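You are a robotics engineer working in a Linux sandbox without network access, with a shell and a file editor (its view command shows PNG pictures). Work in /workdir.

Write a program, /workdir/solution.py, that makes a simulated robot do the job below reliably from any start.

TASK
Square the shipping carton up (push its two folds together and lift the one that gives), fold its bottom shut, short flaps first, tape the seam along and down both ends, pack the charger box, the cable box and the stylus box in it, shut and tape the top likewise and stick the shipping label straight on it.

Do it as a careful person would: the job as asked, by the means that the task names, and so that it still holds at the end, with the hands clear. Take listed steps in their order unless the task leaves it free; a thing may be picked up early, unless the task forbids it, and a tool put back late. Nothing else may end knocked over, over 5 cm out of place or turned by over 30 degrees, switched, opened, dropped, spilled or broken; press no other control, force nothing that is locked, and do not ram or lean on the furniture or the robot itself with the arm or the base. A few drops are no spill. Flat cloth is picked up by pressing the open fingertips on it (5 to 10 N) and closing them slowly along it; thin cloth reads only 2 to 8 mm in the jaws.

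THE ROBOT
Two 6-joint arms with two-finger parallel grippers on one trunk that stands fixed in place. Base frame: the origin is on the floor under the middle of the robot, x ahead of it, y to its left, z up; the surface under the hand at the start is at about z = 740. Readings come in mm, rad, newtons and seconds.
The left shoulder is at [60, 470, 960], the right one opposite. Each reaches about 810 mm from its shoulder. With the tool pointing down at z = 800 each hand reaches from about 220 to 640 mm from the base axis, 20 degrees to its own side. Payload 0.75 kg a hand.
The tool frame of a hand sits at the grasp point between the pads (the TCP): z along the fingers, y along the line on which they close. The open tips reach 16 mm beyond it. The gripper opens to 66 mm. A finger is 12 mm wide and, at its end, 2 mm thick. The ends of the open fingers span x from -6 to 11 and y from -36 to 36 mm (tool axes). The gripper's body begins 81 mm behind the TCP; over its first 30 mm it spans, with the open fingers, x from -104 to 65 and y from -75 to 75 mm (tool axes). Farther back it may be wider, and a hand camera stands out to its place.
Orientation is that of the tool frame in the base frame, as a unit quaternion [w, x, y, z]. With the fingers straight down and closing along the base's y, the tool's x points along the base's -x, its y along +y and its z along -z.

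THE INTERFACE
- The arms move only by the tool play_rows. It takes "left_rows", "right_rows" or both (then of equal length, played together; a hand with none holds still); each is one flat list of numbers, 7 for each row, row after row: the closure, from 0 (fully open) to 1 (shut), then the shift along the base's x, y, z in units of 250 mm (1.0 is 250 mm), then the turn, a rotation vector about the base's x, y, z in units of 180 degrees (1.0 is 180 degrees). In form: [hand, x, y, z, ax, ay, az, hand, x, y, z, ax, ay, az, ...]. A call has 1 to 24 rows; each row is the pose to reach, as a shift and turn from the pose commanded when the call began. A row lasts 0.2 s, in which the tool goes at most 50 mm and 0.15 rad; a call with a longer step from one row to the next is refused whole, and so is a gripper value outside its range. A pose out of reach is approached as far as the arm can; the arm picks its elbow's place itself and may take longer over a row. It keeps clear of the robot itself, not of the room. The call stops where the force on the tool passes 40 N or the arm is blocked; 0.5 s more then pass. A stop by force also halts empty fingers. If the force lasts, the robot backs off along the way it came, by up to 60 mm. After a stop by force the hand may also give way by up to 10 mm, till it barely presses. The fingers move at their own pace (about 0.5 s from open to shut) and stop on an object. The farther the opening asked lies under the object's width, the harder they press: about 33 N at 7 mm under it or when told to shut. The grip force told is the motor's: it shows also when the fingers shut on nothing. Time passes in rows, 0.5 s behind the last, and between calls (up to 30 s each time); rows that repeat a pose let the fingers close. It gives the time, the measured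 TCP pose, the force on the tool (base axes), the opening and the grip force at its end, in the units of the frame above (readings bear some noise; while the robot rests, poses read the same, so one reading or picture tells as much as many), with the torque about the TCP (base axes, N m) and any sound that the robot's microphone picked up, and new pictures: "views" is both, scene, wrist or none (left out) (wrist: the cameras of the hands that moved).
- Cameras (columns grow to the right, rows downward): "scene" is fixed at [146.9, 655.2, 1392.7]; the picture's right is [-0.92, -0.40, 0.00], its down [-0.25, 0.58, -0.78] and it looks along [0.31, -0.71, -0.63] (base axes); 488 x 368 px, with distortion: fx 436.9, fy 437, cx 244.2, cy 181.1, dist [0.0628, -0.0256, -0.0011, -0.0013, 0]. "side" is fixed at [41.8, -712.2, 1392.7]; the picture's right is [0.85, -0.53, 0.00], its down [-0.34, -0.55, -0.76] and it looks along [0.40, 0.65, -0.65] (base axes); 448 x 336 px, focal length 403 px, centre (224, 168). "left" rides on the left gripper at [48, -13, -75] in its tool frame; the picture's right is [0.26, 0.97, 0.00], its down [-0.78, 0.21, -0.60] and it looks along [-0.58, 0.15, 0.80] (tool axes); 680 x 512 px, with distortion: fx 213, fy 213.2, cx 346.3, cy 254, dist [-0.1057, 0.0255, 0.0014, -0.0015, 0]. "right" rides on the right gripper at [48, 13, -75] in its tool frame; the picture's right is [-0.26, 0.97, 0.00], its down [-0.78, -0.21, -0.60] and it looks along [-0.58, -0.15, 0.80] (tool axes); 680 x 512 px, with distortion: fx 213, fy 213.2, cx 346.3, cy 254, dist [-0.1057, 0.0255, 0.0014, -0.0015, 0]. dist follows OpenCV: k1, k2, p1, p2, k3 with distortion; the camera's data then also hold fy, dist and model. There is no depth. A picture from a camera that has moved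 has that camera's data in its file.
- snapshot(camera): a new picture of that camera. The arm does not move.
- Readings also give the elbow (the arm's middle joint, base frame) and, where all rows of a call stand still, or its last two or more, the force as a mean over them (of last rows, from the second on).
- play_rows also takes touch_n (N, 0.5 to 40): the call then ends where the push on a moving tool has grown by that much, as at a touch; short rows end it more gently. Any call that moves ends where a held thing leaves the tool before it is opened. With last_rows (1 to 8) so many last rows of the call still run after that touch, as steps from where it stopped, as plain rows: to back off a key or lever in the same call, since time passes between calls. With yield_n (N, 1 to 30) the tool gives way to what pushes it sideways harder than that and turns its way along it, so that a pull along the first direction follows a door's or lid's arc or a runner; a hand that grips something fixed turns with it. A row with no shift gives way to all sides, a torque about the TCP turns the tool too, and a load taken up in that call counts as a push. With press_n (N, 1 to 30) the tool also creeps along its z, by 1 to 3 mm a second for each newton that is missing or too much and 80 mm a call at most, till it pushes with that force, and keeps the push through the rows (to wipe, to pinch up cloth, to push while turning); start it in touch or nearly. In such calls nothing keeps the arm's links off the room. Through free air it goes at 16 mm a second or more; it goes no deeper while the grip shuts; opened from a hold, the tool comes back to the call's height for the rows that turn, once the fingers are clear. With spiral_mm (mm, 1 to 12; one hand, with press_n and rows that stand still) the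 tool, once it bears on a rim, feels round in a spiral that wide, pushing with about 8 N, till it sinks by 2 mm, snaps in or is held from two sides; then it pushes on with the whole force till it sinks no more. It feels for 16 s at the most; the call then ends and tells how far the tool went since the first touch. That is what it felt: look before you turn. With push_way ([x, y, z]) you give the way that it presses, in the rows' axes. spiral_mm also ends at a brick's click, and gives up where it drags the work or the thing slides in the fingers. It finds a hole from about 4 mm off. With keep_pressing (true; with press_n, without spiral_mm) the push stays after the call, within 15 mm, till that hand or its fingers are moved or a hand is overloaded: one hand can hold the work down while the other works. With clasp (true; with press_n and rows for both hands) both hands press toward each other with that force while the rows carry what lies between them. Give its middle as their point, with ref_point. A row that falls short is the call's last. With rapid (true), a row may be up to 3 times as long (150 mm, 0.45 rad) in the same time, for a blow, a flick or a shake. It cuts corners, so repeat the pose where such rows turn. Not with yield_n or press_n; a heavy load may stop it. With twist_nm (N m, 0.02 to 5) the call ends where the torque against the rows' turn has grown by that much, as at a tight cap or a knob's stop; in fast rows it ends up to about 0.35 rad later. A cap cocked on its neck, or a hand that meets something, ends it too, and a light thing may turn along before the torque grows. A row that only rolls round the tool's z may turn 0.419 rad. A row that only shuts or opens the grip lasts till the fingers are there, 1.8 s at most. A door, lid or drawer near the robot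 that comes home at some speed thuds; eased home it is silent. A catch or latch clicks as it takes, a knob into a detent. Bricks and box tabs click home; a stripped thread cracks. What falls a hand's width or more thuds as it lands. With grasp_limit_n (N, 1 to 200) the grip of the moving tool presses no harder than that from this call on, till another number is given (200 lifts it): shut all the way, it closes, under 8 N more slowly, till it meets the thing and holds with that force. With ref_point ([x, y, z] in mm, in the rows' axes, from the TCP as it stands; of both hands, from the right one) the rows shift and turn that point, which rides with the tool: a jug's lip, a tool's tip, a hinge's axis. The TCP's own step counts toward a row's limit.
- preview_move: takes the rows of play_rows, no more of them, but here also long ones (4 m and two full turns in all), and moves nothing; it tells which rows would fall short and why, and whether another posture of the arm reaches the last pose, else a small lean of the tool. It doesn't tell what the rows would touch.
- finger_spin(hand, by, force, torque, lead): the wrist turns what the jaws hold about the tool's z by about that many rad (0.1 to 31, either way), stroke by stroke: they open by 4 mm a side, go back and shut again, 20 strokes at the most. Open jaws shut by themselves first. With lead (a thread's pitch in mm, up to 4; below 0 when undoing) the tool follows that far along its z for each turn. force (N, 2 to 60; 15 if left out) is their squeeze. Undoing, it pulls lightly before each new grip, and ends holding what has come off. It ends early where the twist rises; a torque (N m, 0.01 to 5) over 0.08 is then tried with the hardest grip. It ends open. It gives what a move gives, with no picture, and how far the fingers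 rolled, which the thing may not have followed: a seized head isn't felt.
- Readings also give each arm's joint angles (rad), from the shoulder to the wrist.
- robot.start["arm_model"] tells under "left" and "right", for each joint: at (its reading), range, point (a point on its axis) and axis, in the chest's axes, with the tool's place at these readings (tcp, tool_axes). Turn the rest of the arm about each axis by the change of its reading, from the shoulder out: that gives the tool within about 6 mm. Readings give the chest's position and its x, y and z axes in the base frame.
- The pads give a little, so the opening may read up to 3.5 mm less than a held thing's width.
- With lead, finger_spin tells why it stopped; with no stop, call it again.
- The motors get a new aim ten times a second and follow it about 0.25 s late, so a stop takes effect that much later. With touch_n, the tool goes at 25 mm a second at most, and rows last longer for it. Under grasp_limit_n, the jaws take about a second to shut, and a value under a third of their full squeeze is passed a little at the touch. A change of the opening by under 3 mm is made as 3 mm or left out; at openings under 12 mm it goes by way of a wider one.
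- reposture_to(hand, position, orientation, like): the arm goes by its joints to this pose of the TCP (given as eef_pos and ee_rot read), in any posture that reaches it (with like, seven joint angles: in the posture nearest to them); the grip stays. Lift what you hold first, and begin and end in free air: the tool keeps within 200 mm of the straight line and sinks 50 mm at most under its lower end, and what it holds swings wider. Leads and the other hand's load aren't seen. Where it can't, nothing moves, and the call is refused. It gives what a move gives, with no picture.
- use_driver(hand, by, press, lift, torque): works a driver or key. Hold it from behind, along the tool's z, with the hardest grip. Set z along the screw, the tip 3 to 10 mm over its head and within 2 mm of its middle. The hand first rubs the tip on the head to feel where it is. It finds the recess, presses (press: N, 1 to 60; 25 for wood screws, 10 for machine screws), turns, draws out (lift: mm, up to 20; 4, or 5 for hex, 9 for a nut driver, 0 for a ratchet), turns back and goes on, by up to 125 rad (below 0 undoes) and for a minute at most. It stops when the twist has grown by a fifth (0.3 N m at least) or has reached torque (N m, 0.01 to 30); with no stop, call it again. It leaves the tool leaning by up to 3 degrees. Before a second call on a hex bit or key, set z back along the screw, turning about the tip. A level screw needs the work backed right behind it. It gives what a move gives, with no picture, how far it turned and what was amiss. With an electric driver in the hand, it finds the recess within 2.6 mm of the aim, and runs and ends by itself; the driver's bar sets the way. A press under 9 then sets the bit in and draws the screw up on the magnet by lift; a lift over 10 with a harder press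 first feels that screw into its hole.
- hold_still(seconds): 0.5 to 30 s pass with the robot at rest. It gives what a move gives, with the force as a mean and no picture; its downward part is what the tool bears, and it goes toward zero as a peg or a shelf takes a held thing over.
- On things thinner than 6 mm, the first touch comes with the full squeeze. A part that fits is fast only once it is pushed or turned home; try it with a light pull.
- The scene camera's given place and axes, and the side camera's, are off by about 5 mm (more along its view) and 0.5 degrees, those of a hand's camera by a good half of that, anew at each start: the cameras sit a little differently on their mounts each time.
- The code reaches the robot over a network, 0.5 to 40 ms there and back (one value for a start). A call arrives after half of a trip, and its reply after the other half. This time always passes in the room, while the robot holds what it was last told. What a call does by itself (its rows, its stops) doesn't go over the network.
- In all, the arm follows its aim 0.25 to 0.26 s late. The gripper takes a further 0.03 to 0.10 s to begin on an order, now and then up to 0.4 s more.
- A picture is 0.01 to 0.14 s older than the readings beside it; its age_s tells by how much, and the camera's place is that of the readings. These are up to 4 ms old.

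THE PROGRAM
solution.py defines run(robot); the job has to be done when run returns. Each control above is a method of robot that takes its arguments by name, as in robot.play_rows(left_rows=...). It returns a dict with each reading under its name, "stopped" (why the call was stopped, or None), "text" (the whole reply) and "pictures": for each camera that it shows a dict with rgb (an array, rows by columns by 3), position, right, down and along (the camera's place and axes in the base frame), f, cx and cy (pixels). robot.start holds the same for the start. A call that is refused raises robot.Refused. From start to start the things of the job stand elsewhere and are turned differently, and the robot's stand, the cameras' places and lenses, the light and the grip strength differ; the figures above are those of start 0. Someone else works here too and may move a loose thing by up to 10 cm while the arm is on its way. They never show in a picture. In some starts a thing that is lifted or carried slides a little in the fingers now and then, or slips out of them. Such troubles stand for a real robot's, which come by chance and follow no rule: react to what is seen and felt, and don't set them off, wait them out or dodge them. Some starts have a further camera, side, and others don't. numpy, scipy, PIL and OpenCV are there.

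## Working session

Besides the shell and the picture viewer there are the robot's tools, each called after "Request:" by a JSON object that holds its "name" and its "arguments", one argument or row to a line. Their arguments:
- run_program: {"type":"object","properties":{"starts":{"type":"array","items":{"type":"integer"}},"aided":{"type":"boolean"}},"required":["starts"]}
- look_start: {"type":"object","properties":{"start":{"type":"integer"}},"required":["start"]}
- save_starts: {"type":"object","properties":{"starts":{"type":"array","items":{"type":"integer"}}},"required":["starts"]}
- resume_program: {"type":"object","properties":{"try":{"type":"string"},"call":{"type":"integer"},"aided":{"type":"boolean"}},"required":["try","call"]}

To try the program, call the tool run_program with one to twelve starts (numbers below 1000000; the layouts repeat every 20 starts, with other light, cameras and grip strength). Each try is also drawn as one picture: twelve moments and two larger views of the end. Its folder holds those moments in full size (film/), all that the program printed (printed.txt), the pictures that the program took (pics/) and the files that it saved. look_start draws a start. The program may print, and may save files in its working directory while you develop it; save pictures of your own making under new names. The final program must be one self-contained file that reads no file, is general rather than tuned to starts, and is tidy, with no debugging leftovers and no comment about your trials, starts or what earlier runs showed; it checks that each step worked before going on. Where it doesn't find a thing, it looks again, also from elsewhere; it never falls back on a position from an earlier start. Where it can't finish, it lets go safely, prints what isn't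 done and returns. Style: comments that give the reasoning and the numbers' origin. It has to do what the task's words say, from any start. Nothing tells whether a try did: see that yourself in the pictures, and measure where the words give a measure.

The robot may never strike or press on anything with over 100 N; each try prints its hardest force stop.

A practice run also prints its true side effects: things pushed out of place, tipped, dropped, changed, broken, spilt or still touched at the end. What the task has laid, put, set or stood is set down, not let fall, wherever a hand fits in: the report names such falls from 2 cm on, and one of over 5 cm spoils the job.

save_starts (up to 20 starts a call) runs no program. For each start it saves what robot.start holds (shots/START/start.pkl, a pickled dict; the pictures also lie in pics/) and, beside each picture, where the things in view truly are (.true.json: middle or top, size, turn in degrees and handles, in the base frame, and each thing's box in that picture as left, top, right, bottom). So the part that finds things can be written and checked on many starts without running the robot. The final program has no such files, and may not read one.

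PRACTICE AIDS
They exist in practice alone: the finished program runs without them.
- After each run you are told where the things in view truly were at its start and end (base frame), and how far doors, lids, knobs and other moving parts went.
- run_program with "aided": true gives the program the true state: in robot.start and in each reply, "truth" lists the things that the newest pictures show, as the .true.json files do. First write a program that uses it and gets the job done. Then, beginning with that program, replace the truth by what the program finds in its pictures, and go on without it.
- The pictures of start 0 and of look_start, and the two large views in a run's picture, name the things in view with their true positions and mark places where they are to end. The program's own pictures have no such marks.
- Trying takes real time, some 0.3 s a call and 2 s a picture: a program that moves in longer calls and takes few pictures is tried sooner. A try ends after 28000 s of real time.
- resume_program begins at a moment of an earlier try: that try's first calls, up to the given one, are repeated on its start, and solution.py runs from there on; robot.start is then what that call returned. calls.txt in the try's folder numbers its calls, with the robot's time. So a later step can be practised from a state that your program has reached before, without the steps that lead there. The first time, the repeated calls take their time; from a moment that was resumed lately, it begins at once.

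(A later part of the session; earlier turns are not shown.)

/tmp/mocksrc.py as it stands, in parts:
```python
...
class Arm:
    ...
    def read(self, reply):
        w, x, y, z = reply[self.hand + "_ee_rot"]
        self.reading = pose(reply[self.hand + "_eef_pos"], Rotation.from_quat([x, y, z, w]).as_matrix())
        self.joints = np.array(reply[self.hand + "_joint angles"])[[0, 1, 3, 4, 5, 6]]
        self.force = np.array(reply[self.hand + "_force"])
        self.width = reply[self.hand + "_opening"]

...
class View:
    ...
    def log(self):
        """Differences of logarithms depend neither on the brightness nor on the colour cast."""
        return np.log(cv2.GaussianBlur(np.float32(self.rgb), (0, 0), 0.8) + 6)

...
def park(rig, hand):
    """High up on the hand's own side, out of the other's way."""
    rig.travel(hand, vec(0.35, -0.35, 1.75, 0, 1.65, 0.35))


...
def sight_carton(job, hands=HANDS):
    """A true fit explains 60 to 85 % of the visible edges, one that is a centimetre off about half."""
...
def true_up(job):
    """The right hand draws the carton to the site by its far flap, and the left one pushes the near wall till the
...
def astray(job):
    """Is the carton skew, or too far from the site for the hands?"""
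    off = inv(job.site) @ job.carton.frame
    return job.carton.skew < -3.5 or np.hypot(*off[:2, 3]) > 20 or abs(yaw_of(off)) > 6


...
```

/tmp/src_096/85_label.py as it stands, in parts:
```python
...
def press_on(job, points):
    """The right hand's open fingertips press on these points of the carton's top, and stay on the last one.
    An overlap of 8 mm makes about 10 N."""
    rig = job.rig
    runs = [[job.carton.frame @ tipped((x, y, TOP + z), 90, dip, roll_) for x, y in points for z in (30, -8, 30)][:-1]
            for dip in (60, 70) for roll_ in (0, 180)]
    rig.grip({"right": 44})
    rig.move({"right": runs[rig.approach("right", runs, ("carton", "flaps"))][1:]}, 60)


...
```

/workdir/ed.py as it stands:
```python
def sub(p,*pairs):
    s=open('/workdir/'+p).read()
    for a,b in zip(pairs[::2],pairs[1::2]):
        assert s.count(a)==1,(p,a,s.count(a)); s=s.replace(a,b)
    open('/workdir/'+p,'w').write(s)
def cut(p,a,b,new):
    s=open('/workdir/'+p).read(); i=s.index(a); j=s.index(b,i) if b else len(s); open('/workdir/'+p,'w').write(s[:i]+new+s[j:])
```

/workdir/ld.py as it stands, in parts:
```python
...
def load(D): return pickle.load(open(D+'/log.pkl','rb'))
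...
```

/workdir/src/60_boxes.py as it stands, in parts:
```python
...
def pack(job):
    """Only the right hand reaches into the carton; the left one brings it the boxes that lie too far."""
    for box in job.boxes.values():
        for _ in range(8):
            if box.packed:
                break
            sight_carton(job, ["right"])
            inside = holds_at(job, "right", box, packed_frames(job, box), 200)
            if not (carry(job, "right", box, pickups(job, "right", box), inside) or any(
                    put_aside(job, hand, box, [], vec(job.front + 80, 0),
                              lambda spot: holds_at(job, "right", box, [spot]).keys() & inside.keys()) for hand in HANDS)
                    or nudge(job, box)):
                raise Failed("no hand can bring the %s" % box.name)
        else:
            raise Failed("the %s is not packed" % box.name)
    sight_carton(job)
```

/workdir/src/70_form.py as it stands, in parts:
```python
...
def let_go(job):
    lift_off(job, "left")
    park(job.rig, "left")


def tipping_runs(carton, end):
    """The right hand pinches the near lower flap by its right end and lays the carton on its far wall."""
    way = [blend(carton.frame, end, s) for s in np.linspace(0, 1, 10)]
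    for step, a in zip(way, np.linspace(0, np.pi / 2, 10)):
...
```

```bash
cd /workdir && python3 - <<'E'
import re,glob,pickle
for D in sorted(glob.glob('runs/09[2-4]*')+glob.glob('runs/100*')):
    t=open(D+'/out.txt').read(); m=re.findall(r'#(\d+) (pinned|pressed) e',t)
    if m:
        L=pickle.load(open(D+'/log.pkl','rb')); print(D[5:],[(k,round(L[int(n)-1]['right_force'][2])) for n,k in m],end=' | ')
E
cat > /tmp/e.py <<'E'
import sys; sys.path.insert(0,'/workdir')
from ed import *
sub('src/60_boxes.py','''            sight_carton(job, ["right"])
            inside''','''            park(job.rig, "left")
            sight_carton(job, ["right"])
            if astray(job):
                true_up(job)
                continue
            inside''')
E
python3 /tmp/e.py; grep -n "astray\|true_up" src/*.py; for d in runs/09[2-4]* runs/100*; do awk '/== 7/,/== 8/' $d/out.txt | grep -m1 sight_carton | sed -E 's/.*sight_carton (\[[^]]*\] y-?[0-9]+).*(skew -?[0-9]+).*/\1 \2/' | tr '\n' ' '; grep -m1 "^site" $d/out.txt | cut -c1-18; done | grep skew
```

```text
092_start21 [('pinned', 34), ('pressed', 26)] | 092_start29 [('pinned', 31), ('pressed', 22)] | 092_start32 [('pinned', 34), ('pressed', 21)] | 092_start34 [('pinned', 37), ('pressed', 24)] | 093_start20 [('pinned', 23), ('pressed', 20)] | 093_start22 [('pinned', 33), ('pressed', 26)] | 093_start24 [('pinned', 36), ('pressed', 24)] | 093_start26 [('pinned', 26), ('pressed', 23)] | 093_start30 [('pinned', 28), ('pressed', 24)] | 094_start24 [('pinned', 37), ('pressed', 21)] | 094_start36 [('pinned', 30), ('pressed', 21)] | 094_start37 [('pinned', 37), ('pressed', 24)] | 094_start38 [('pinned', 28), ('pressed', 24)] | 100_start39 [('pinned', 28), ('pressed', 23)] | 100_start45 [('pinned', 22), ('pressed', 20)] | 100_start48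 [('pinned', 26), ('pressed', 22)] | 100_start51 [('pinned', 35), ('pressed', 23)] | 100_start53 [('pinned', 30), ('pressed', 21)] | 100_start55 [('pressed', 21)] | src/60_boxes.py:174:            if astray(job):
src/60_boxes.py:175:                true_up(job)
src/70_form.py:197:def true_up(job):
src/70_form.py:338:def astray(job):
src/70_form.py:352:        if astray(job):
src/70_form.py:353:            true_up(job)
src/70_form.py:374:        if astray(job):
src/70_form.py:375:            true_up(job)
src/80_tape.py:51:def gun_astray(job):
src/80_tape.py:57:    rig, skip, fallen = job.rig, ("gun", "table"), gun_astray(job)
src/80_tape.py:122:    if gun_astray(job):
src/80_tape.py:125:    if gun_astray(job):
[ 390. -204.  792.] y9 skew -2 site [ 385. -212.]
[ 381. -207.  792.] y11 skew -1 site [ 385. -212.]
[ 399. -201.  792.] y14 skew 2 site [ 385. -212.]
[ 379. -206.  792.] y13 skew 2 site [ 385. -212.]
[ 381. -209.  792.] y13 skew 2 site [ 385. -212.]
[ 389. -202.  792.] y10 skew -1 site [ 385. -212.]
[ 401. -207.  792.] y11 skew 0 site [ 398. -212.]
[ 392. -205.  792.] y10 skew 0 site [ 385. -212.]
[ 418. -202.  792.] y14 skew 3 site [ 401. -212.]
[ 385. -203.  792.] y13 skew 1 site [ 385. -212.]
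[ 388. -203.  792.] y12 skew 1 site [ 385. -212.]
[ 396. -203.  792.] y14 skew 2 site [ 385. -212.]
[ 418. -200.  792.] y12 skew 2 site [ 404. -212.]
[ 416. -201.  792.] y13 skew 3 site [ 404. -212.]
[ 405. -202.  792.] y12 skew 1 site [ 401. -212.]
[ 386. -206.  792.] y12 skew 1 site [ 385. -212.]
[ 387. -205.  792.] y12 skew 1 site [ 385. -212.]
[ 385. -208.  792.] y12 skew 1 site [ 385. -212.]
[ 391. -205.  792.] y12 skew 2 site [ 385. -212.]
[ 394. -205.  792.] y14 skew 2 site [ 385. -212.]
[ 393. -210.  792.] y13 skew 2 site [ 385. -212.]
[ 390. -204.  792.] y11 skew 0 site [ 385. -212.]
```

```bash
cd /workdir && cat > /tmp/e.py <<'E'
import sys; sys.path.insert(0,'/workdir')
from ed import *
sub('src/85_label.py','An overlap of 8 mm makes about 10 N.','An overlap of 5 mm makes about 15 N.','for z in (30, -8, 30)]','for z in (30, -5, 30)]')
E
python3 /tmp/e.py; ./go 12
```

```text
(no output)
```

Request:
{"name": "run_program", "arguments": {
  "starts": [60,61,62,63,66,69,77],
  "aided": true
}}

```text
start 60: the program ran to its end; ended at 2276 s after 1369 calls; force stops 0; side effects: none; picture: runs/101_start60/film.png
truly, at the start (base frame, mm): shipping carton middle [375.0, -110.0, 742.0], turned -92.0 degrees; charger box middle [419.0, 226.0, 758.0], turned 76.0 degrees; shipping carton inside top [331.0, -108.0, 818.0], turned -92.0 degrees; cable box middle [403.0, 78.0, 752.0], turned -49.0 degrees; stylus box middle [281.0, 178.0, 751.0], turned -80.0 degrees; shipping label middle [585.0, 111.0, 815.0], turned -67.0 degrees; label feeder middle [609.0, 121.0, 777.0], turned -67.0 degrees; shipping carton left bottom flap middle [292.0, -72.0, 748.0], turned to 0.0 degrees (shut 90.0, open 0.0); shipping carton front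 bottom flap middle [287.0, -107.0, 742.0], turned to 0.0 degrees (shut 90.0, open 0.0); shipping carton left wall middle [377.0, -75.0, 748.0], turned to 2.0 degrees (shut 90.0, open 0.0); shipping carton left top flap middle [461.0, -78.0, 748.0], turned to 0.0 degrees (shut 90.0, open 0.0); shipping carton back bottom flap middle [281.0, -257.0, 751.0], turned to 0.0 degrees (shut 90.0, open 0.0); shipping carton front top flap middle [464.0, -114.0, 742.0], turned to 0.0 degrees (shut 90.0, open 0.0); shipping carton back wall middle [369.0, -260.0, 751.0], turned to 178.0 degrees (shut 90.0, open 0.0); shipping carton back top flap middle [458.0, -263.0, 751.0], turned to 0.0 degrees (shut 90.0, open 0.0)
truly, at the end (base frame, mm): shipping carton middle [453.0, -195.0, 792.0], turned -83.0 degrees; shipping label middle [341.0, -209.0, 845.0], turned -176.0 degrees; shipping carton right top flap middle [384.0, -280.0, 838.0], turned to 91.6 degrees (shut 90.0, open 0.0); shipping carton back top flap middle [339.0, -214.0, 843.0], turned to 90.3 degrees (shut 90.0, open 0.0); shipping carton right wall middle [389.0, -318.0, 792.0], turned to 87.6 degrees (shut 90.0, open 0.0); shipping carton front top flap middle [415.0, -199.0, 843.0], turned to 90.3 degrees (shut 90.0, open 0.0); shipping carton back wall middle [301.0, -218.0, 792.0], turned to 92.4 degrees (shut 90.0, open 0.0); shipping carton left top flap middle [370.0, -133.0, 838.0], turned to 91.6 degrees (shut 90.0, open 0.0); shipping carton left wall middle [364.0, -95.0, 792.0], turned to 87.6 degrees (shut 90.0, open 0.0)
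truly, parts that move: shipping carton left bottom flap turns from 90 (shut) to 0 (open) degrees: 0 at the start, 0 to 155.4 on the way, 89.7 at the end; shipping carton front bottom flap turns from 90 (shut) to 0 (open) degrees: 0 at the start, 0 to 90.4 on the way, 90.1 at the end; shipping carton left wall turns from 90 (shut) to 0 (open) degrees: 2 at the start, 2 to 135 on the way, 87.6 at the end; shipping carton left top flap turns from 90 (shut) to 0 (open) degrees: 0 at the start, 0 to 151.6 on the way, 91.6 at the end; shipping carton back bottom flap turns from 90 (shut) to 0 (open) degrees: 0 at the start, -1.8 to 90.4 on the way, 90 at the end; shipping carton front top flap turns from 90 (shut) to 0 (open) degrees: 0 at the start, -42.2 to 90.4 on the way, 90.3 at the end; shipping carton back wall turns from 90 (shut) to 0 (open) degrees: 178 at the start, 45 to 178 on the way, 92.4 at the end; shipping carton back top flap turns from 90 (shut) to 0 (open) degrees: 0 at the start, -48.3 to 90.4 on the way, 90.3 at the end

start 61: the program ran to its end; ended at 1782 s after 1025 calls; force stops 0; side effects: none; picture: runs/101_start61/film.png
truly, at the start (base frame, mm): shipping carton middle [321.0, -224.0, 742.0], turned -91.0 degrees; charger box middle [348.0, -23.0, 758.0], turned -114.0 degrees; shipping carton inside top [276.0, -223.0, 818.0], turned -91.0 degrees; cable box middle [455.0, 173.0, 752.0], turned 0.0 degrees; stylus box middle [251.0, 68.0, 751.0], turned -93.0 degrees; shipping label middle [526.0, 45.0, 815.0], turned -124.0 degrees; shipping carton front top flap middle [410.0, -227.0, 742.0], turned to 0.0 degrees (shut 90.0, open 0.0); shipping carton left top flap middle [407.0, -191.0, 748.0], turned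 to 0.0 degrees (shut 90.0, open 0.0); shipping carton back top flap middle [406.0, -376.0, 751.0], turned to 0.0 degrees (shut 90.0, open 0.0); shipping carton left wall middle [322.0, -189.0, 748.0], turned to 2.0 degrees (shut 90.0, open 0.0); shipping carton back wall middle [317.0, -374.0, 751.0], turned to 178.0 degrees (shut 90.0, open 0.0); leaflet middle [649.0, -342.0, 873.0], turned -86.0 degrees; shipping carton front bottom flap middle [232.0, -222.0, 742.0], turned to 0.0 degrees (shut 90.0, open 0.0); shipping carton left bottom flap middle [237.0, -187.0, 748.0], turned to 0.0 degrees (shut 90.0, open 0.0); shipping carton back bottom flap middle [229.0, -372.0, 751.0], turned to 0.0 degrees (shut 90.0, open 0.0); label feeder middle [548.0, 31.0, 777.0], turned -124.0 degrees
truly, at the end (base frame, mm): shipping carton middle [456.0, -202.0, 792.0], turned -85.0 degrees; shipping label middle [350.0, -213.0, 845.0], turned -175.0 degrees; shipping carton right top flap middle [385.0, -286.0, 837.0], turned to 92.9 degrees (shut 90.0, open 0.0); shipping carton back top flap middle [341.0, -219.0, 843.0], turned to 90.4 degrees (shut 90.0, open 0.0); shipping carton right wall middle [389.0, -323.0, 792.0], turned to 87.5 degrees (shut 90.0, open 0.0); shipping carton front top flap middle [418.0, -205.0, 843.0], turned to 90.3 degrees (shut 90.0, open 0.0); shipping carton back wall middle [303.0, -222.0, 792.0], turned to 92.5 degrees (shut 90.0, open 0.0); shipping carton left top flap middle [375.0, -138.0, 838.0], turned to 92.1 degrees (shut 90.0, open 0.0); shipping carton left wall middle [370.0, -101.0, 792.0], turned to 87.5 degrees (shut 90.0, open 0.0); leaflet middle [649.0, -342.0, 873.0], turned -86.0 degrees
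truly, parts that move: shipping carton front top flap turns from 90 (shut) to 0 (open) degrees: 0 at the start, -45.8 to 90.4 on the way, 90.3 at the end; shipping carton left top flap turns from 90 (shut) to 0 (open) degrees: 0 at the start, 0 to 152 on the way, 92.1 at the end; shipping carton back top flap turns from 90 (shut) to 0 (open) degrees: 0 at the start, -49.9 to 90.4 on the way, 90.4 at the end; shipping carton left wall turns from 90 (shut) to 0 (open) degrees: 2 at the start, 2 to 135 on the way, 87.5 at the end; shipping carton back wall turns from 90 (shut) to 0 (open) degrees: 178 at the start, 45 to 178 on the way, 92.5 at the end; shipping carton front bottom flap turns from 90 (shut) to 0 (open) degrees: 0 at the start, 0 to 90.5 on the way, 90.2 at the end; shipping carton left bottom flap turns from 90 (shut) to 0 (open) degrees: 0 at the start, 0 to 159.6 on the way, 89.7 at the end; shipping carton back bottom flap turns from 90 (shut) to 0 (open) degrees: 0 at the start, -1.9 to 90.5 on the way, 90.1 at the end

start 62: the program ran to its end; ended at 1831 s after 1058 calls; force stops 0; side effects: none; picture: runs/101_start62/film.png
truly, at the start (base frame, mm): shipping carton middle [378.0, -210.0, 742.0], turned -86.0 degrees; charger box middle [513.0, -29.0, 758.0], turned -168.0 degrees; shipping carton inside top [333.0, -214.0, 818.0], turned -86.0 degrees; cable box middle [337.0, 87.0, 752.0], turned 107.0 degrees; stylus box middle [270.0, 75.0, 751.0], turned -88.0 degrees; shipping label middle [485.0, 95.0, 815.0], turned -90.0 degrees; shipping carton back wall middle [389.0, -360.0, 751.0], turned to 178.0 degrees (shut 90.0, open 0.0); shipping carton back bottom flap middle [300.0, -366.0, 751.0], turned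 to 0.0 degrees (shut 90.0, open 0.0); shipping carton right wall middle [391.0, -395.0, 744.0], turned to 2.0 degrees (shut 90.0, open 0.0); shipping carton front bottom flap middle [289.0, -217.0, 742.0], turned to 0.0 degrees (shut 90.0, open 0.0); shipping carton left wall middle [375.0, -175.0, 748.0], turned to 2.0 degrees (shut 90.0, open 0.0); shipping carton right bottom flap middle [307.0, -401.0, 744.0], turned to -0.0 degrees (shut 90.0, open 0.0); shipping carton back top flap middle [477.0, -353.0, 751.0], turned to 0.0 degrees (shut 90.0, open 0.0); shipping carton left bottom flap middle [291.0, -182.0, 748.0], turned to 0.0 degrees (shut 90.0, open 0.0); shipping carton front top flap middle [466.0, -204.0, 742.0], turned to 0.0 degrees (shut 90.0, open 0.0); shipping carton right top flap middle [476.0, -389.0, 744.0], turned to -0.0 degrees (shut 90.0, open 0.0)
truly, at the end (base frame, mm): shipping carton middle [460.0, -200.0, 792.0], turned -85.0 degrees; shipping label middle [348.0, -212.0, 845.0], turned -176.0 degrees; shipping carton right top flap middle [388.0, -283.0, 838.0], turned to 91.9 degrees (shut 90.0, open 0.0); shipping carton back top flap middle [345.0, -216.0, 843.0], turned to 90.4 degrees (shut 90.0, open 0.0); shipping carton right wall middle [393.0, -321.0, 792.0], turned to 87.7 degrees (shut 90.0, open 0.0); shipping carton front top flap middle [422.0, -204.0, 843.0], turned to 90.3 degrees (shut 90.0, open 0.0); shipping carton back wall middle [307.0, -219.0, 792.0], turned to 92.3 degrees (shut 90.0, open 0.0); shipping carton left top flap middle [379.0, -136.0, 838.0], turned to 92.1 degrees (shut 90.0, open 0.0); red tape gun middle [397.0, -588.0, 769.0], turned 9.0 degrees; shipping carton left wall middle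 [374.0, -98.0, 792.0], turned to 87.7 degrees (shut 90.0, open 0.0)
truly, parts that move: shipping carton back wall turns from 90 (shut) to 0 (open) degrees: 178 at the start, 45 to 178 on the way, 92.3 at the end; shipping carton back bottom flap turns from 90 (shut) to 0 (open) degrees: 0 at the start, -2.5 to 90.5 on the way, 90 at the end; shipping carton right wall turns from 90 (shut) to 0 (open) degrees: 2 at the start, 2 to 135 on the way, 87.7 at the end; shipping carton front bottom flap turns from 90 (shut) to 0 (open) degrees: 0 at the start, 0 to 90.4 on the way, 90 at the end; shipping carton left wall turns from 90 (shut) to 0 (open) degrees: 2 at the start, 2 to 135 on the way, 87.7 at the end; shipping carton right bottom flap turns from 90 (shut) to 0 (open) degrees: -0 at the start, -0 to 157.3 on the way, 89.8 at the end; shipping carton back top flap turns from 90 (shut) to 0 (open) degrees: 0 at the start, -58.6 to 90.4 on the way, 90.4 at the end; shipping carton left bottom flap turns from 90 (shut) to 0 (open) degrees: 0 at the start, 0 to 154.9 on the way, 89.7 at the end

start 63: the program ran to its end; ended at 2179 s after 1279 calls; force stops 0; side effects: none; picture: runs/101_start63/film.png
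truly, at the start (base frame, mm): charger box middle [494.0, -3.0, 758.0], turned -95.0 degrees; shipping carton inside top [410.0, -166.0, 818.0], turned -109.0 degrees; cable box middle [555.0, 233.0, 752.0], turned 54.0 degrees; stylus box middle [392.0, 131.0, 751.0], turned -102.0 degrees; shipping label middle [624.0, 64.0, 815.0], turned -88.0 degrees; shipping carton back bottom flap middle [320.0, -294.0, 751.0], turned to 0.0 degrees (shut 90.0, open 0.0); shipping carton back wall middle [404.0, -323.0, 751.0], turned to 178.0 degrees (shut 90.0, open 0.0); shipping carton front bottom flap middle [368.0, -152.0, 742.0], turned to 0.0 degrees (shut 90.0, open 0.0); shipping carton left bottom flap middle [383.0, -120.0, 748.0], turned to 0.0 degrees (shut 90.0, open 0.0); shipping carton right bottom flap middle [313.0, -329.0, 744.0], turned to -0.0 degrees (shut 90.0, open 0.0); shipping carton left wall middle [463.0, -147.0, 748.0], turned to 2.0 degrees (shut 90.0, open 0.0); shipping carton right wall middle [393.0, -356.0, 744.0], turned to 2.0 degrees (shut 90.0, open 0.0); shipping carton back top flap middle [489.0, -351.0, 751.0], turned to 0.0 degrees (shut 90.0, open 0.0); shipping carton front top flap middle [536.0, -209.0, 742.0], turned to 0.0 degrees (shut 90.0, open 0.0); shipping carton left top flap middle [544.0, -174.0, 748.0], turned to 0.0 degrees (shut 90.0, open 0.0); shipping carton right top flap middle [474.0, -383.0, 744.0], turned to -0.0 degrees (shut 90.0, open 0.0)
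truly, at the end (base frame, mm): shipping carton middle [471.0, -193.0, 792.0], turned -81.0 degrees; shipping label middle [359.0, -210.0, 845.0], turned -170.0 degrees; shipping carton right top flap middle [407.0, -280.0, 839.0], turned to 90.0 degrees (shut 90.0, open 0.0); shipping carton back top flap middle [358.0, -216.0, 843.0], turned to 90.3 degrees (shut 90.0, open 0.0); shipping carton right wall middle [414.0, -318.0, 792.0], turned to 88.2 degrees (shut 90.0, open 0.0); shipping carton front top flap middle [434.0, -199.0, 843.0], turned to 90.3 degrees (shut 90.0, open 0.0); shipping carton back wall middle [321.0, -222.0, 792.0], turned to 91.8 degrees (shut 90.0, open 0.0); shipping carton left top flap middle [385.0, -135.0, 838.0], turned to 91.7 degrees (shut 90.0, open 0.0); shipping carton left wall middle [378.0, -97.0, 792.0], turned to 88.2 degrees (shut 90.0, open 0.0)
truly, parts that move: shipping carton back bottom flap turns from 90 (shut) to 0 (open) degrees: 0 at the start, -22.6 to 90.7 on the way, 90 at the end; shipping carton back wall turns from 90 (shut) to 0 (open) degrees: 178 at the start, 45 to 178 on the way, 91.8 at the end; shipping carton front bottom flap turns from 90 (shut) to 0 (open) degrees: 0 at the start, -22.9 to 90.7 on the way, 90 at the end; shipping carton left bottom flap turns from 90 (shut) to 0 (open) degrees: 0 at the start, 0 to 166.1 on the way, 89.8 at the end; shipping carton right bottom flap turns from 90 (shut) to 0 (open) degrees: -0 at the start, -0 to 163.7 on the way, 89.8 at the end; shipping carton left wall turns from 90 (shut) to 0 (open) degrees: 2 at the start, 2 to 135 on the way, 88.2 at the end; shipping carton right wall turns from 90 (shut) to 0 (open) degrees: 2 at the start, 2 to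 135 on the way, 88.2 at the end; shipping carton back top flap turns from 90 (shut) to 0 (open) degrees: 0 at the start, -43.2 to 90.4 on the way, 90.3 at the end

start 66: the program ran to its end; ended at 2043 s after 1148 calls; force stops 0; side effects: none; picture: runs/101_start66/film.png
truly, at the start (base frame, mm): charger box middle [461.0, -119.0, 758.0], turned -162.0 degrees; shipping carton inside top [430.0, -275.0, 818.0], turned -90.0 degrees; cable box middle [495.0, 139.0, 752.0], turned 20.0 degrees; stylus box middle [425.0, 32.0, 751.0], turned 161.0 degrees; shipping label middle [585.0, -5.0, 815.0], turned -90.0 degrees; shipping carton front bottom flap middle [386.0, -275.0, 742.0], turned to 0.0 degrees (shut 90.0, open 0.0); shipping carton left bottom flap middle [390.0, -240.0, 748.0], turned to 0.0 degrees (shut 90.0, open 0.0); shipping carton back bottom flap middle [386.0, -425.0, 751.0], turned to 0.0 degrees (shut 90.0, open 0.0); shipping carton left wall middle [475.0, -240.0, 748.0], turned to 2.0 degrees (shut 90.0, open 0.0); shipping carton back wall middle [475.0, -425.0, 751.0], turned to 178.0 degrees (shut 90.0, open 0.0); shipping carton right bottom flap middle [390.0, -460.0, 744.0], turned to -0.0 degrees (shut 90.0, open 0.0); shipping carton right wall middle [475.0, -460.0, 744.0], turned to 2.0 degrees (shut 90.0, open 0.0); shipping carton front top flap middle [564.0, -275.0, 742.0], turned to 0.0 degrees (shut 90.0, open 0.0); shipping carton left top flap middle [560.0, -240.0, 748.0], turned to 0.0 degrees (shut 90.0, open 0.0); shipping carton back top flap middle [564.0, -425.0, 751.0], turned to 0.0 degrees (shut 90.0, open 0.0); shipping carton right top flap middle [560.0, -460.0, 744.0],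 turned to -0.0 degrees (shut 90.0, open 0.0)
truly, at the end (base frame, mm): shipping carton middle [462.0, -196.0, 792.0], turned -78.0 degrees; shipping label middle [354.0, -221.0, 845.0], turned -172.0 degrees; shipping carton right top flap middle [403.0, -287.0, 839.0], turned to 90.6 degrees (shut 90.0, open 0.0); shipping carton back top flap middle [350.0, -225.0, 843.0], turned to 90.3 degrees (shut 90.0, open 0.0); shipping carton front top flap middle [425.0, -205.0, 843.0], turned to 90.2 degrees (shut 90.0, open 0.0); shipping carton right wall middle [412.0, -324.0, 792.0], turned to 88.4 degrees (shut 90.0, open 0.0); shipping carton back wall middle [313.0, -233.0, 792.0], turned to 91.6 degrees (shut 90.0, open 0.0); shipping carton left top flap middle [373.0, -143.0, 839.0], turned to 90.0 degrees (shut 90.0, open 0.0); shipping carton left wall middle [363.0, -106.0, 792.0], turned to 88.4 degrees (shut 90.0, open 0.0)
truly, parts that move: shipping carton front bottom flap turns from 90 (shut) to 0 (open) degrees: 0 at the start, 0 to 90.6 on the way, 90.1 at the end; shipping carton left bottom flap turns from 90 (shut) to 0 (open) degrees: 0 at the start, 0 to 156.8 on the way, 89.7 at the end; shipping carton back bottom flap turns from 90 (shut) to 0 (open) degrees: 0 at the start, -1.9 to 90.5 on the way, 90 at the end; shipping carton left wall turns from 90 (shut) to 0 (open) degrees: 2 at the start, 2 to 135 on the way, 88.4 at the end; shipping carton back wall turns from 90 (shut) to 0 (open) degrees: 178 at the start, 45 to 178 on the way, 91.6 at the end; shipping carton right bottom flap turns from 90 (shut) to 0 (open) degrees: -0 at the start, -0 to 155.3 on the way, 89.8 at the end; shipping carton right wall turns from 90 (shut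) to 0 (open) degrees: 2 at the start, 2 to 135 on the way, 88.4 at the end; shipping carton front top flap turns from 90 (shut) to 0 (open) degrees: 0 at the start, -45.5 to 90.4 on the way, 90.2 at the end

start 69: the program ran to its end; ended at 1758 s after 996 calls; force stops 0; side effects: none; picture: runs/101_start69/film.png
truly, at the start (base frame, mm): shipping carton middle [344.0, -239.0, 742.0], turned -96.0 degrees; charger box middle [281.0, -62.0, 758.0], turned -86.0 degrees; shipping carton inside top [299.0, -235.0, 818.0], turned -96.0 degrees; cable box middle [536.0, -108.0, 752.0], turned -172.0 degrees; stylus box middle [287.0, 109.0, 751.0], turned 143.0 degrees; shipping label middle [423.0, 35.0, 815.0], turned -84.0 degrees; label feeder middle [449.0, 38.0, 777.0], turned -84.0 degrees; shipping carton back top flap middle [418.0, -397.0, 751.0], turned to 0.0 degrees (shut 90.0, open 0.0); shipping carton back wall middle [329.0, -388.0, 751.0], turned to 178.0 degrees (shut 90.0, open 0.0); shipping carton right top flap middle [410.0, -431.0, 744.0], turned to -0.0 degrees (shut 90.0, open 0.0); shipping carton front top flap middle [432.0, -248.0, 742.0], turned to 0.0 degrees (shut 90.0, open 0.0); shipping carton right wall middle [326.0, -423.0, 744.0], turned to 2.0 degrees (shut 90.0, open 0.0); shipping carton left top flap middle [432.0, -212.0, 748.0], turned to 0.0 degrees (shut 90.0, open 0.0); shipping carton left wall middle [347.0, -204.0, 748.0], turned to 2.0 degrees (shut 90.0, open 0.0); leaflet middle [635.0, -385.0, 873.0], turned -94.0 degrees; shipping carton back bottom flap middle [241.0, -379.0, 751.0], turned to 0.0 degrees (shut 90.0, open 0.0)
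truly, at the end (base frame, mm): shipping carton middle [453.0, -193.0, 792.0], turned -79.0 degrees; shipping label middle [345.0, -215.0, 845.0], turned -168.0 degrees; shipping carton right top flap middle [390.0, -283.0, 838.0], turned to 91.7 degrees (shut 90.0, open 0.0); shipping carton back top flap middle [340.0, -219.0, 843.0], turned to 90.4 degrees (shut 90.0, open 0.0); shipping carton right wall middle [398.0, -320.0, 792.0], turned to 88.0 degrees (shut 90.0, open 0.0); shipping carton front top flap middle [415.0, -200.0, 843.0], turned to 90.3 degrees (shut 90.0, open 0.0); shipping carton back wall middle [302.0, -226.0, 792.0], turned to 92.0 degrees (shut 90.0, open 0.0); shipping carton left top flap middle [365.0, -137.0, 839.0], turned to 90.5 degrees (shut 90.0, open 0.0); leaflet middle [635.0, -385.0, 873.0], turned -94.0 degrees; shipping carton left wall middle [357.0, -100.0, 792.0], turned to 88.0 degrees (shut 90.0, open 0.0); red tape gun middle [331.0, -641.0, 769.0], turned 11.0 degrees
truly, parts that move: shipping carton back top flap turns from 90 (shut) to 0 (open) degrees: 0 at the start, -46.2 to 90.4 on the way, 90.4 at the end; shipping carton back wall turns from 90 (shut) to 0 (open) degrees: 178 at the start, 45 to 178 on the way, 92 at the end; shipping carton right top flap turns from 90 (shut) to 0 (open) degrees: -0 at the start, -0 to 151.5 on the way, 91.7 at the end; shipping carton front top flap turns from 90 (shut) to 0 (open) degrees: 0 at the start, -43.9 to 90.4 on the way, 90.3 at the end; shipping carton right wall turns from 90 (shut) to 0 (open) degrees: 2 at the start, 2 to 135 on the way, 88 at the end; shipping carton left top flap turns from 90 (shut) to 0 (open) degrees: 0 at the start, 0 to 150.3 on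 the way, 90.5 at the end; shipping carton left wall turns from 90 (shut) to 0 (open) degrees: 2 at the start, 2 to 135 on the way, 88 at the end; shipping carton back bottom flap turns from 90 (shut) to 0 (open) degrees: 0 at the start, -1.9 to 90.5 on the way, 90.1 at the end

start 77: the program ran to its end; ended at 480 s after 278 calls; force stops 0; side effects: none; picture: runs/101_start77/film.png
truly, at the start (base frame, mm): charger box middle [454.0, -111.0, 758.0], turned -21.0 degrees; shipping carton inside top [430.0, -275.0, 818.0], turned -90.0 degrees; cable box middle [446.0, 138.0, 752.0], turned -80.0 degrees; stylus box middle [415.0, 30.0, 751.0], turned 174.0 degrees; shipping label middle [585.0, -5.0, 815.0], turned -90.0 degrees; shipping carton front bottom flap middle [386.0, -275.0, 742.0], turned to 0.0 degrees (shut 90.0, open 0.0); shipping carton left bottom flap middle [390.0, -240.0, 748.0], turned to 0.0 degrees (shut 90.0, open 0.0); shipping carton back bottom flap middle [386.0, -425.0, 751.0], turned to 0.0 degrees (shut 90.0, open 0.0); shipping carton right bottom flap middle [390.0, -460.0, 744.0], turned to -0.0 degrees (shut 90.0, open 0.0); shipping carton left wall middle [475.0, -240.0, 748.0], turned to 2.0 degrees (shut 90.0, open 0.0); shipping carton back wall middle [475.0, -425.0, 751.0], turned to 178.0 degrees (shut 90.0, open 0.0); shipping carton right wall middle [475.0, -460.0, 744.0], turned to 2.0 degrees (shut 90.0, open 0.0); shipping carton left top flap middle [560.0, -240.0, 748.0], turned to 0.0 degrees (shut 90.0, open 0.0); shipping carton front top flap middle [564.0, -275.0, 742.0], turned to 0.0 degrees (shut 90.0, open 0.0); shipping carton back top flap middle [564.0, -425.0, 751.0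], turned to 0.0 degrees (shut 90.0, open 0.0); shipping carton right top flap middle [560.0, -460.0, 744.0], turned to -0.0 degrees (shut 90.0, open 0.0)
truly, at the end (base frame, mm): shipping carton middle [405.0, -194.0, 742.0], turned -78.0 degrees; charger box middle [361.0, 183.0, 758.0], turned 10.0 degrees; cable box middle [446.0, 138.0, 752.0], turned -80.0 degrees; stylus box middle [416.0, 263.0, 751.0], turned 180.0 degrees; shipping label middle [585.0, -5.0, 815.0], turned -90.0 degrees; shipping carton back bottom flap middle [322.0, -230.0, 894.0], turned to 0.1 degrees (shut 90.0, open 0.0); shipping carton back wall middle [409.0, -211.0, 894.0], turned to 96.8 degrees (shut 90.0, open 0.0); shipping carton right bottom flap middle [348.0, -330.0, 818.0], turned to -0.0 degrees (shut 90.0, open 0.0); shipping carton right wall middle [431.0, -312.0, 818.0], turned to 83.2 degrees (shut 90.0, open 0.0); shipping carton back top flap middle [496.0, -192.0, 894.0], turned to 0.1 degrees (shut 90.0, open 0.0); shipping carton right top flap middle [514.0, -293.0, 818.0], turned to -0.0 degrees (shut 90.0, open 0.0); shipping carton left bottom flap middle [300.0, -111.0, 818.0], turned to 0.0 degrees (shut 90.0, open 0.0); shipping carton front bottom flap middle [319.0, -213.0, 742.0], turned to 0.0 degrees (shut 90.0, open 0.0); shipping carton left wall middle [383.0, -93.0, 818.0], turned to 83.2 degrees (shut 90.0, open 0.0)
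truly, parts that move: shipping carton front bottom flap turns from 90 (shut) to 0 (open) degrees: 0 at the start, 0 to 0 on the way, 0 at the end; shipping carton left bottom flap turns from 90 (shut) to 0 (open) degrees: 0 at the start, 0 to 0 on the way, 0 at the end; shipping carton back bottom flap turns from 90 (shut) to 0 (open) degrees: 0 at the start, 0 to 0.1 on the way, 0.1 at the end; shipping carton right bottom flap turns from 90 (shut) to 0 (open) degrees: -0 at the start, -0 to -0 on the way, -0 at the end; shipping carton left wall turns from 90 (shut) to 0 (open) degrees: 2 at the start, 2 to 135 on the way, 83.2 at the end; shipping carton back wall turns from 90 (shut) to 0 (open) degrees: 178 at the start, 45 to 178 on the way, 96.8 at the end; shipping carton right wall turns from 90 (shut) to 0 (open) degrees: 2 at the start, 2 to 135 on the way, 83.2 at the end; shipping carton left top flap turns from 90 (shut) to 0 (open) degrees: 0 at the start, 0 to 0 on the way, 0 at the end
GAVE UP at standing it up
```

```bash
cd /workdir; ./ot runs/101_* | grep -v "row 1 (right hand): the held"; grep -h "   label (" runs/101_*/out.txt
```

```text
#### runs/101_start60
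[9 gaps [-145..145] n30] [9 gaps [-145..145] n13] [9 gaps [65..145] n10] [9 gaps [-165..-65] n11] [9 gaps [-145..-65] n9] [9 gaps []..[] n0] 
#### runs/101_start61
[9 gaps [-145..145] n30] [9 gaps [45..145] n12] [9 gaps [-145..165] n16] [9 gaps [-145..-45] n11] [9 gaps []..[] n0] 
#### runs/101_start62
1:  #74 STOP stopped in row 4 (left hand): the held thing left the tool; the commanded pose is now the measured one
[9 gaps [-145..145] n30] [9 gaps [45..145] n12] [9 gaps [-155..-45] n12] [9 gaps [-145..-45] n11] [9 gaps []..[] n0] 
#### runs/101_start63
[4 gaps [-165..165] n34] [4 gaps [45..165] n14] [4 gaps [-165..165] n18] [4 gaps [-165..-45] n13] [4 gaps [-165..-125] n5] [4 gaps []..[] n0] 7:  #800 STOP stopped in row 4 (right hand): the held thing left the tool; the commanded pose is now the measured one
[9 gaps [-145..155] n31] [9 gaps [-145..145] n11] [9 gaps [65..145] n10] [9 gaps [-145..165] n14] [9 gaps [-145..-65] n9] [9 gaps []..[] n0] 
#### runs/101_start66
[4 gaps [-165..165] n34] [4 gaps [45..165] n14] [4 gaps [-165..-45] n13] [4 gaps [-165..-45] n13] [4 gaps []..[] n0] [9 gaps [-145..145] n30] [9 gaps [65..145] n10] [9 gaps [-165..165] n17] [9 gaps [-145..-65] n9] [9 gaps []..[] n0] 10: #1058 TROUBLE Failed('the label is not in the hand') stick_label:2438 lay_label:2425 sight_held_label:1422

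#### runs/101_start69
[9 gaps [-145..145] n30] [9 gaps [45..155] n13] [9 gaps [-165..-45] n13] [9 gaps [-145..-45] n11] [9 gaps []..[] n0] 
#### runs/101_start77
2: #201 TROUBLE Failed('the right hand has no room') stand_up:1800 approach:465
2: #213 TROUBLE Failed('the right hand has no room') stand_up:1800 approach:465
2: #225 TROUBLE Failed('the right hand has no room') stand_up:1800 approach:465
2: #237 TROUBLE Failed('the right hand has no room') stand_up:1800 approach:465
2: #249 TROUBLE Failed('the right hand has no room') stand_up:1800 approach:465
2: #261 TROUBLE Failed('the right hand has no room') stand_up:1800 approach:465
2: #273 TROUBLE Failed('the right hand has no room') stand_up:1800 approach:465

   label (array([-36.1,   1.7]), np.float64(-2.604711052486948))
   label (array([-29.2,   1.4]), np.float64(-0.010133669532763179))
   label (array([-35.9,   0.5]), np.float64(-0.7038799547798362))
   label (array([-36.2,   3.5]), np.float64(0.8746296346338625))
   label (array([-33.6,   0.9]), np.float64(-2.828836298443761))
   label (array([-32. ,   0.9]), np.float64(0.9356472245398635))
```

```bash
cd /workdir; awk '/== 1/,0' runs/101_start77/out.txt | grep -v share | cut -c1-210 | tail -42 | head -22; echo; awk '/== 10/,0' runs/101_start66/out.txt | cut -c1-210 | head -50; grep -n "^def why" -A14 mock.py
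```

```text
#187 23 l[391 -77 750] e[5 2 4] F[-6 16 11] w0 r[ 459 -418  840] e[  5 -13   3] F[-2 -9 -5] w66 C [ 407 -195  742] y-78 t0 wall 25,25 b:0,0,0?,0 t:0,0,0,0
#188 82 l[391 -77 750] e[5 2 4] F[ 7 -6 -2] w0 r[ 436 -306  930] e[ 3 -1  5] F[14 -2  2] w65 C [ 407 -196  743] y-78 t0 wall 86,86 b:0,0,0?,0 t:0,0,0,0
#189 free l[378 -34 768] e[ 1  1 -1] F[  8 -11  -9] w0 r[ 424 -253  925] e[1 1 4] F[ 1 -1 -2] w65 C [ 405 -193  742] y-78 t0 wall 104,104 b:0,0,0?,0 t:0,0,0,0
#192 134 l[ 313  375 1111] e[-2  1 -3] F[ 8 -3  3] w0 r[ 407 -173  880] e[1 3 4] F[-8 -4  4] w65 C [ 406 -190  742] y-77 t0 wall 135,135 b:0?,0,0,0 t:0,0,0,0
#199 sight_carton [ 408. -204.  818.] y12 err [ 1 -2  0  0  0  0] skew -7 (-7) [ 2  3 -1 -3] ([ 0  0 -1  0])
   cpu 21 t 372 saved at 199
== 2 standing it up
   approach right 5 of 8 gap -1 [ 1.5  0.1  2.9 -2.   1.2  1.4]
Trouble with standing it up: the right hand has no room.
#201 TROUBLE Failed('the right hand has no room') work_at:2625 stand_up:1800 approach:465
#201  l[ 315  375 1115] e[0 0 1] F[ 9 -4  4] w0 r[ 380 -460 1064] e[-1  0 -2] F[ 9 -4  1] w24 C [ 405 -194  742] y-78 t0 wall 83,83 b:0,0,0,0 t:0?,0,0,0
#211 sight_carton [ 408. -204.  818.] y12 err [ 1 -2  0  0  0  0] skew -6 (-7) [2 3 0 0] ([0 0 0 0])
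   approach right 5 of 8 gap -2 [ 1.5  0.1  2.9 -2.   1.2  1.4]
Trouble with standing it up: the right hand has no room.
#213 TROUBLE Failed('the right hand has no room') work_at:2625 stand_up:1800 approach:465
#213  l[ 316  377 1112] e[ 0  2 -1] F[10 -5  5] w14 r[ 381 -459 1064] e[ 1  1 -1] F[0 0 4] w24 C [ 405 -194  742] y-78 t0 wall 83,83 b:0,0,0,0 t:0?,0,0,0
#223 sight_carton [ 408. -204.  818.] y12 err [ 1 -2  0  0  0  0] skew -6 (-7) [2 3 0 0] ([0 0 0 0])
   approach right 5 of 8 gap -2 [ 1.5  0.1  2.9 -2.   1.2  1.4]
Trouble with standing it up: the right hand has no room.
#225 TROUBLE Failed('the right hand has no room') work_at:2625 stand_up:1800 approach:465
#225  l[ 316  374 1112] e[ 0 -1 -1] F[10 -5  5] w28 r[ 382 -459 1064] e[ 2  1 -2] F[0 0 4] w24 C [ 405 -194  742] y-78 t0 wall 83,83 b:0,0,0,0 t:0?,0,0,0
#235 sight_carton [ 408. -204.  818.] y12 err [ 1 -2  0  0  0  0] skew -6 (-7) [2 3 0 0] ([0 0 0 0])

== 10 labelling
   carton share 0.61
#1023 sight_carton [ 381. -213.  792.] y12 err [-4  6  0  0  0 -1] skew 3 (2) [90 90 90 90] ([90 90 90 91])
   stuck label share 0.23
   label share 0.86
#1027 sight_label err -5 9 1.4
   label way (-15, 20, -90)
   label share 0.52
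#1034 sight_label err -40 9 0.6
   label share 0.86
#1038 sight_label err -5 11 0.9
   label way (-15, 20, -90)
   label share 0.54
#1044 sight_label err -25 8 0.8
   held label [-0.9  4.  -1.6 29.7  0.2] share 0.26
Trouble with labelling: the label is not in the hand.
#1058 TROUBLE Failed('the label is not in the hand') work_at:2625 stick_label:2438 lay_label:2425 g:2778 sight_held_label:1422
#1058  l[ 346 -187  944] e[ 0  0 -5] F[ 2 -1  3] w0 r[ 353 -336 1068] e[ 1 -1  7] F[2 1 6] w50 C [ 460 -200  792] y-77 t90 wall 88,88 b:89?,89?,90?,90? t:90,90,90,90
   carton share 0.60
#1071 sight_carton [ 382. -213.  792.] y12 err [-4  6  0  0  0 -1] skew 3 (2) [90 90 90 90] ([90 90 90 91])
   carton share 0.62
#1075 sight_carton [ 381. -213.  792.] y12 err [-4  6  0  0  0 -1] skew 3 (2) [90 90 90 90] ([90 90 90 91])
   stuck label share 0.23
   label share 0.86
#1079 sight_label err -4 9 1.3
   label way (-15, 20, -90)
   label share 0.60
#1086 sight_label err -44 9 0.5
   label share 0.86
#1090 sight_label err -5 12 1.0
   label way (-15, 20, -90)
   label share 0.54
#1097 sight_label err -25 8 0.7
   label share 0.86
#1101 sight_label err -8 12 0.8
   label way (-15, 20, -90)
   label share 0.54
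#1106 sight_label err -27 8 0.7
   held label [-2.1 -7.   1.  30.4  0.9] share 0.88
#1117 sight_held_label 
#1121 laid e [ 0. -1.  1.] label [-36.  -1.  13.] yaw -185.0 tilt 10 [ 0. 27.] [ 385. -219.]
   approach right 3 of 4 gap 73 [0.4 0.1 2.  0.4 0.9 1.6]
#1125 pinned e [ 1. -2.  2.] label [-36.  -1.  14.] yaw -185.0 tilt 12 [-1. 28.] [ 385. -219.]
#1127 off e [-0. -1. -2.] label [-34.   1.   2.] yaw -184.0 tilt 5 [0. 5.] [ 385. -219.]
   carton share 0.64
#1135 sight_carton [ 382. -212.  792.] y12 err [-3  7  0  0  0  0] skew 3 (2) [90 90 90 90] ([90 90 90 91])
   stuck label share 0.75
   approach right 1 of 4 gap 98 [0.3 0.1 2.1 0.6 1.  1.3]
#1139 pressed e [-0. -2. -2.] label [-34.   1.   1.] yaw -184.0 tilt 0 [-1.  0.] [ 388. -215.]
   carton share 0.63
67:def why(g,hand,run,ignore=()):
68-    a=g.arms[hand]; P=[run[0]]+densify({hand:run},25,.15)[hand]; out=[]
69-    for flip in (False,True):
70-        path=a.trace(P,a.solve(P[0],flip)); S=np.minimum(path-LIMITS[:,0],LIMITS[:,1]-path); i,j=np.unravel_index(S.argmin(),S.shape)
71-        G={n:[clearance(a.balls(q)[:-2],b) for q in path] for n,b in g.things.items() if b and n not in ignore}; n=min(G,key=lambda n:min(G[n]))
72-        out.append((min(S.min()*100,min(G[n])),'j%d %.2f@%d w%.2f %s %.0f@%d/%d'%(j,S.min(),i,np.abs(path[:,4]).min(),n,min(G[n]),np.argmin(G[n]),len(path))))
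73-    return max(out)
```

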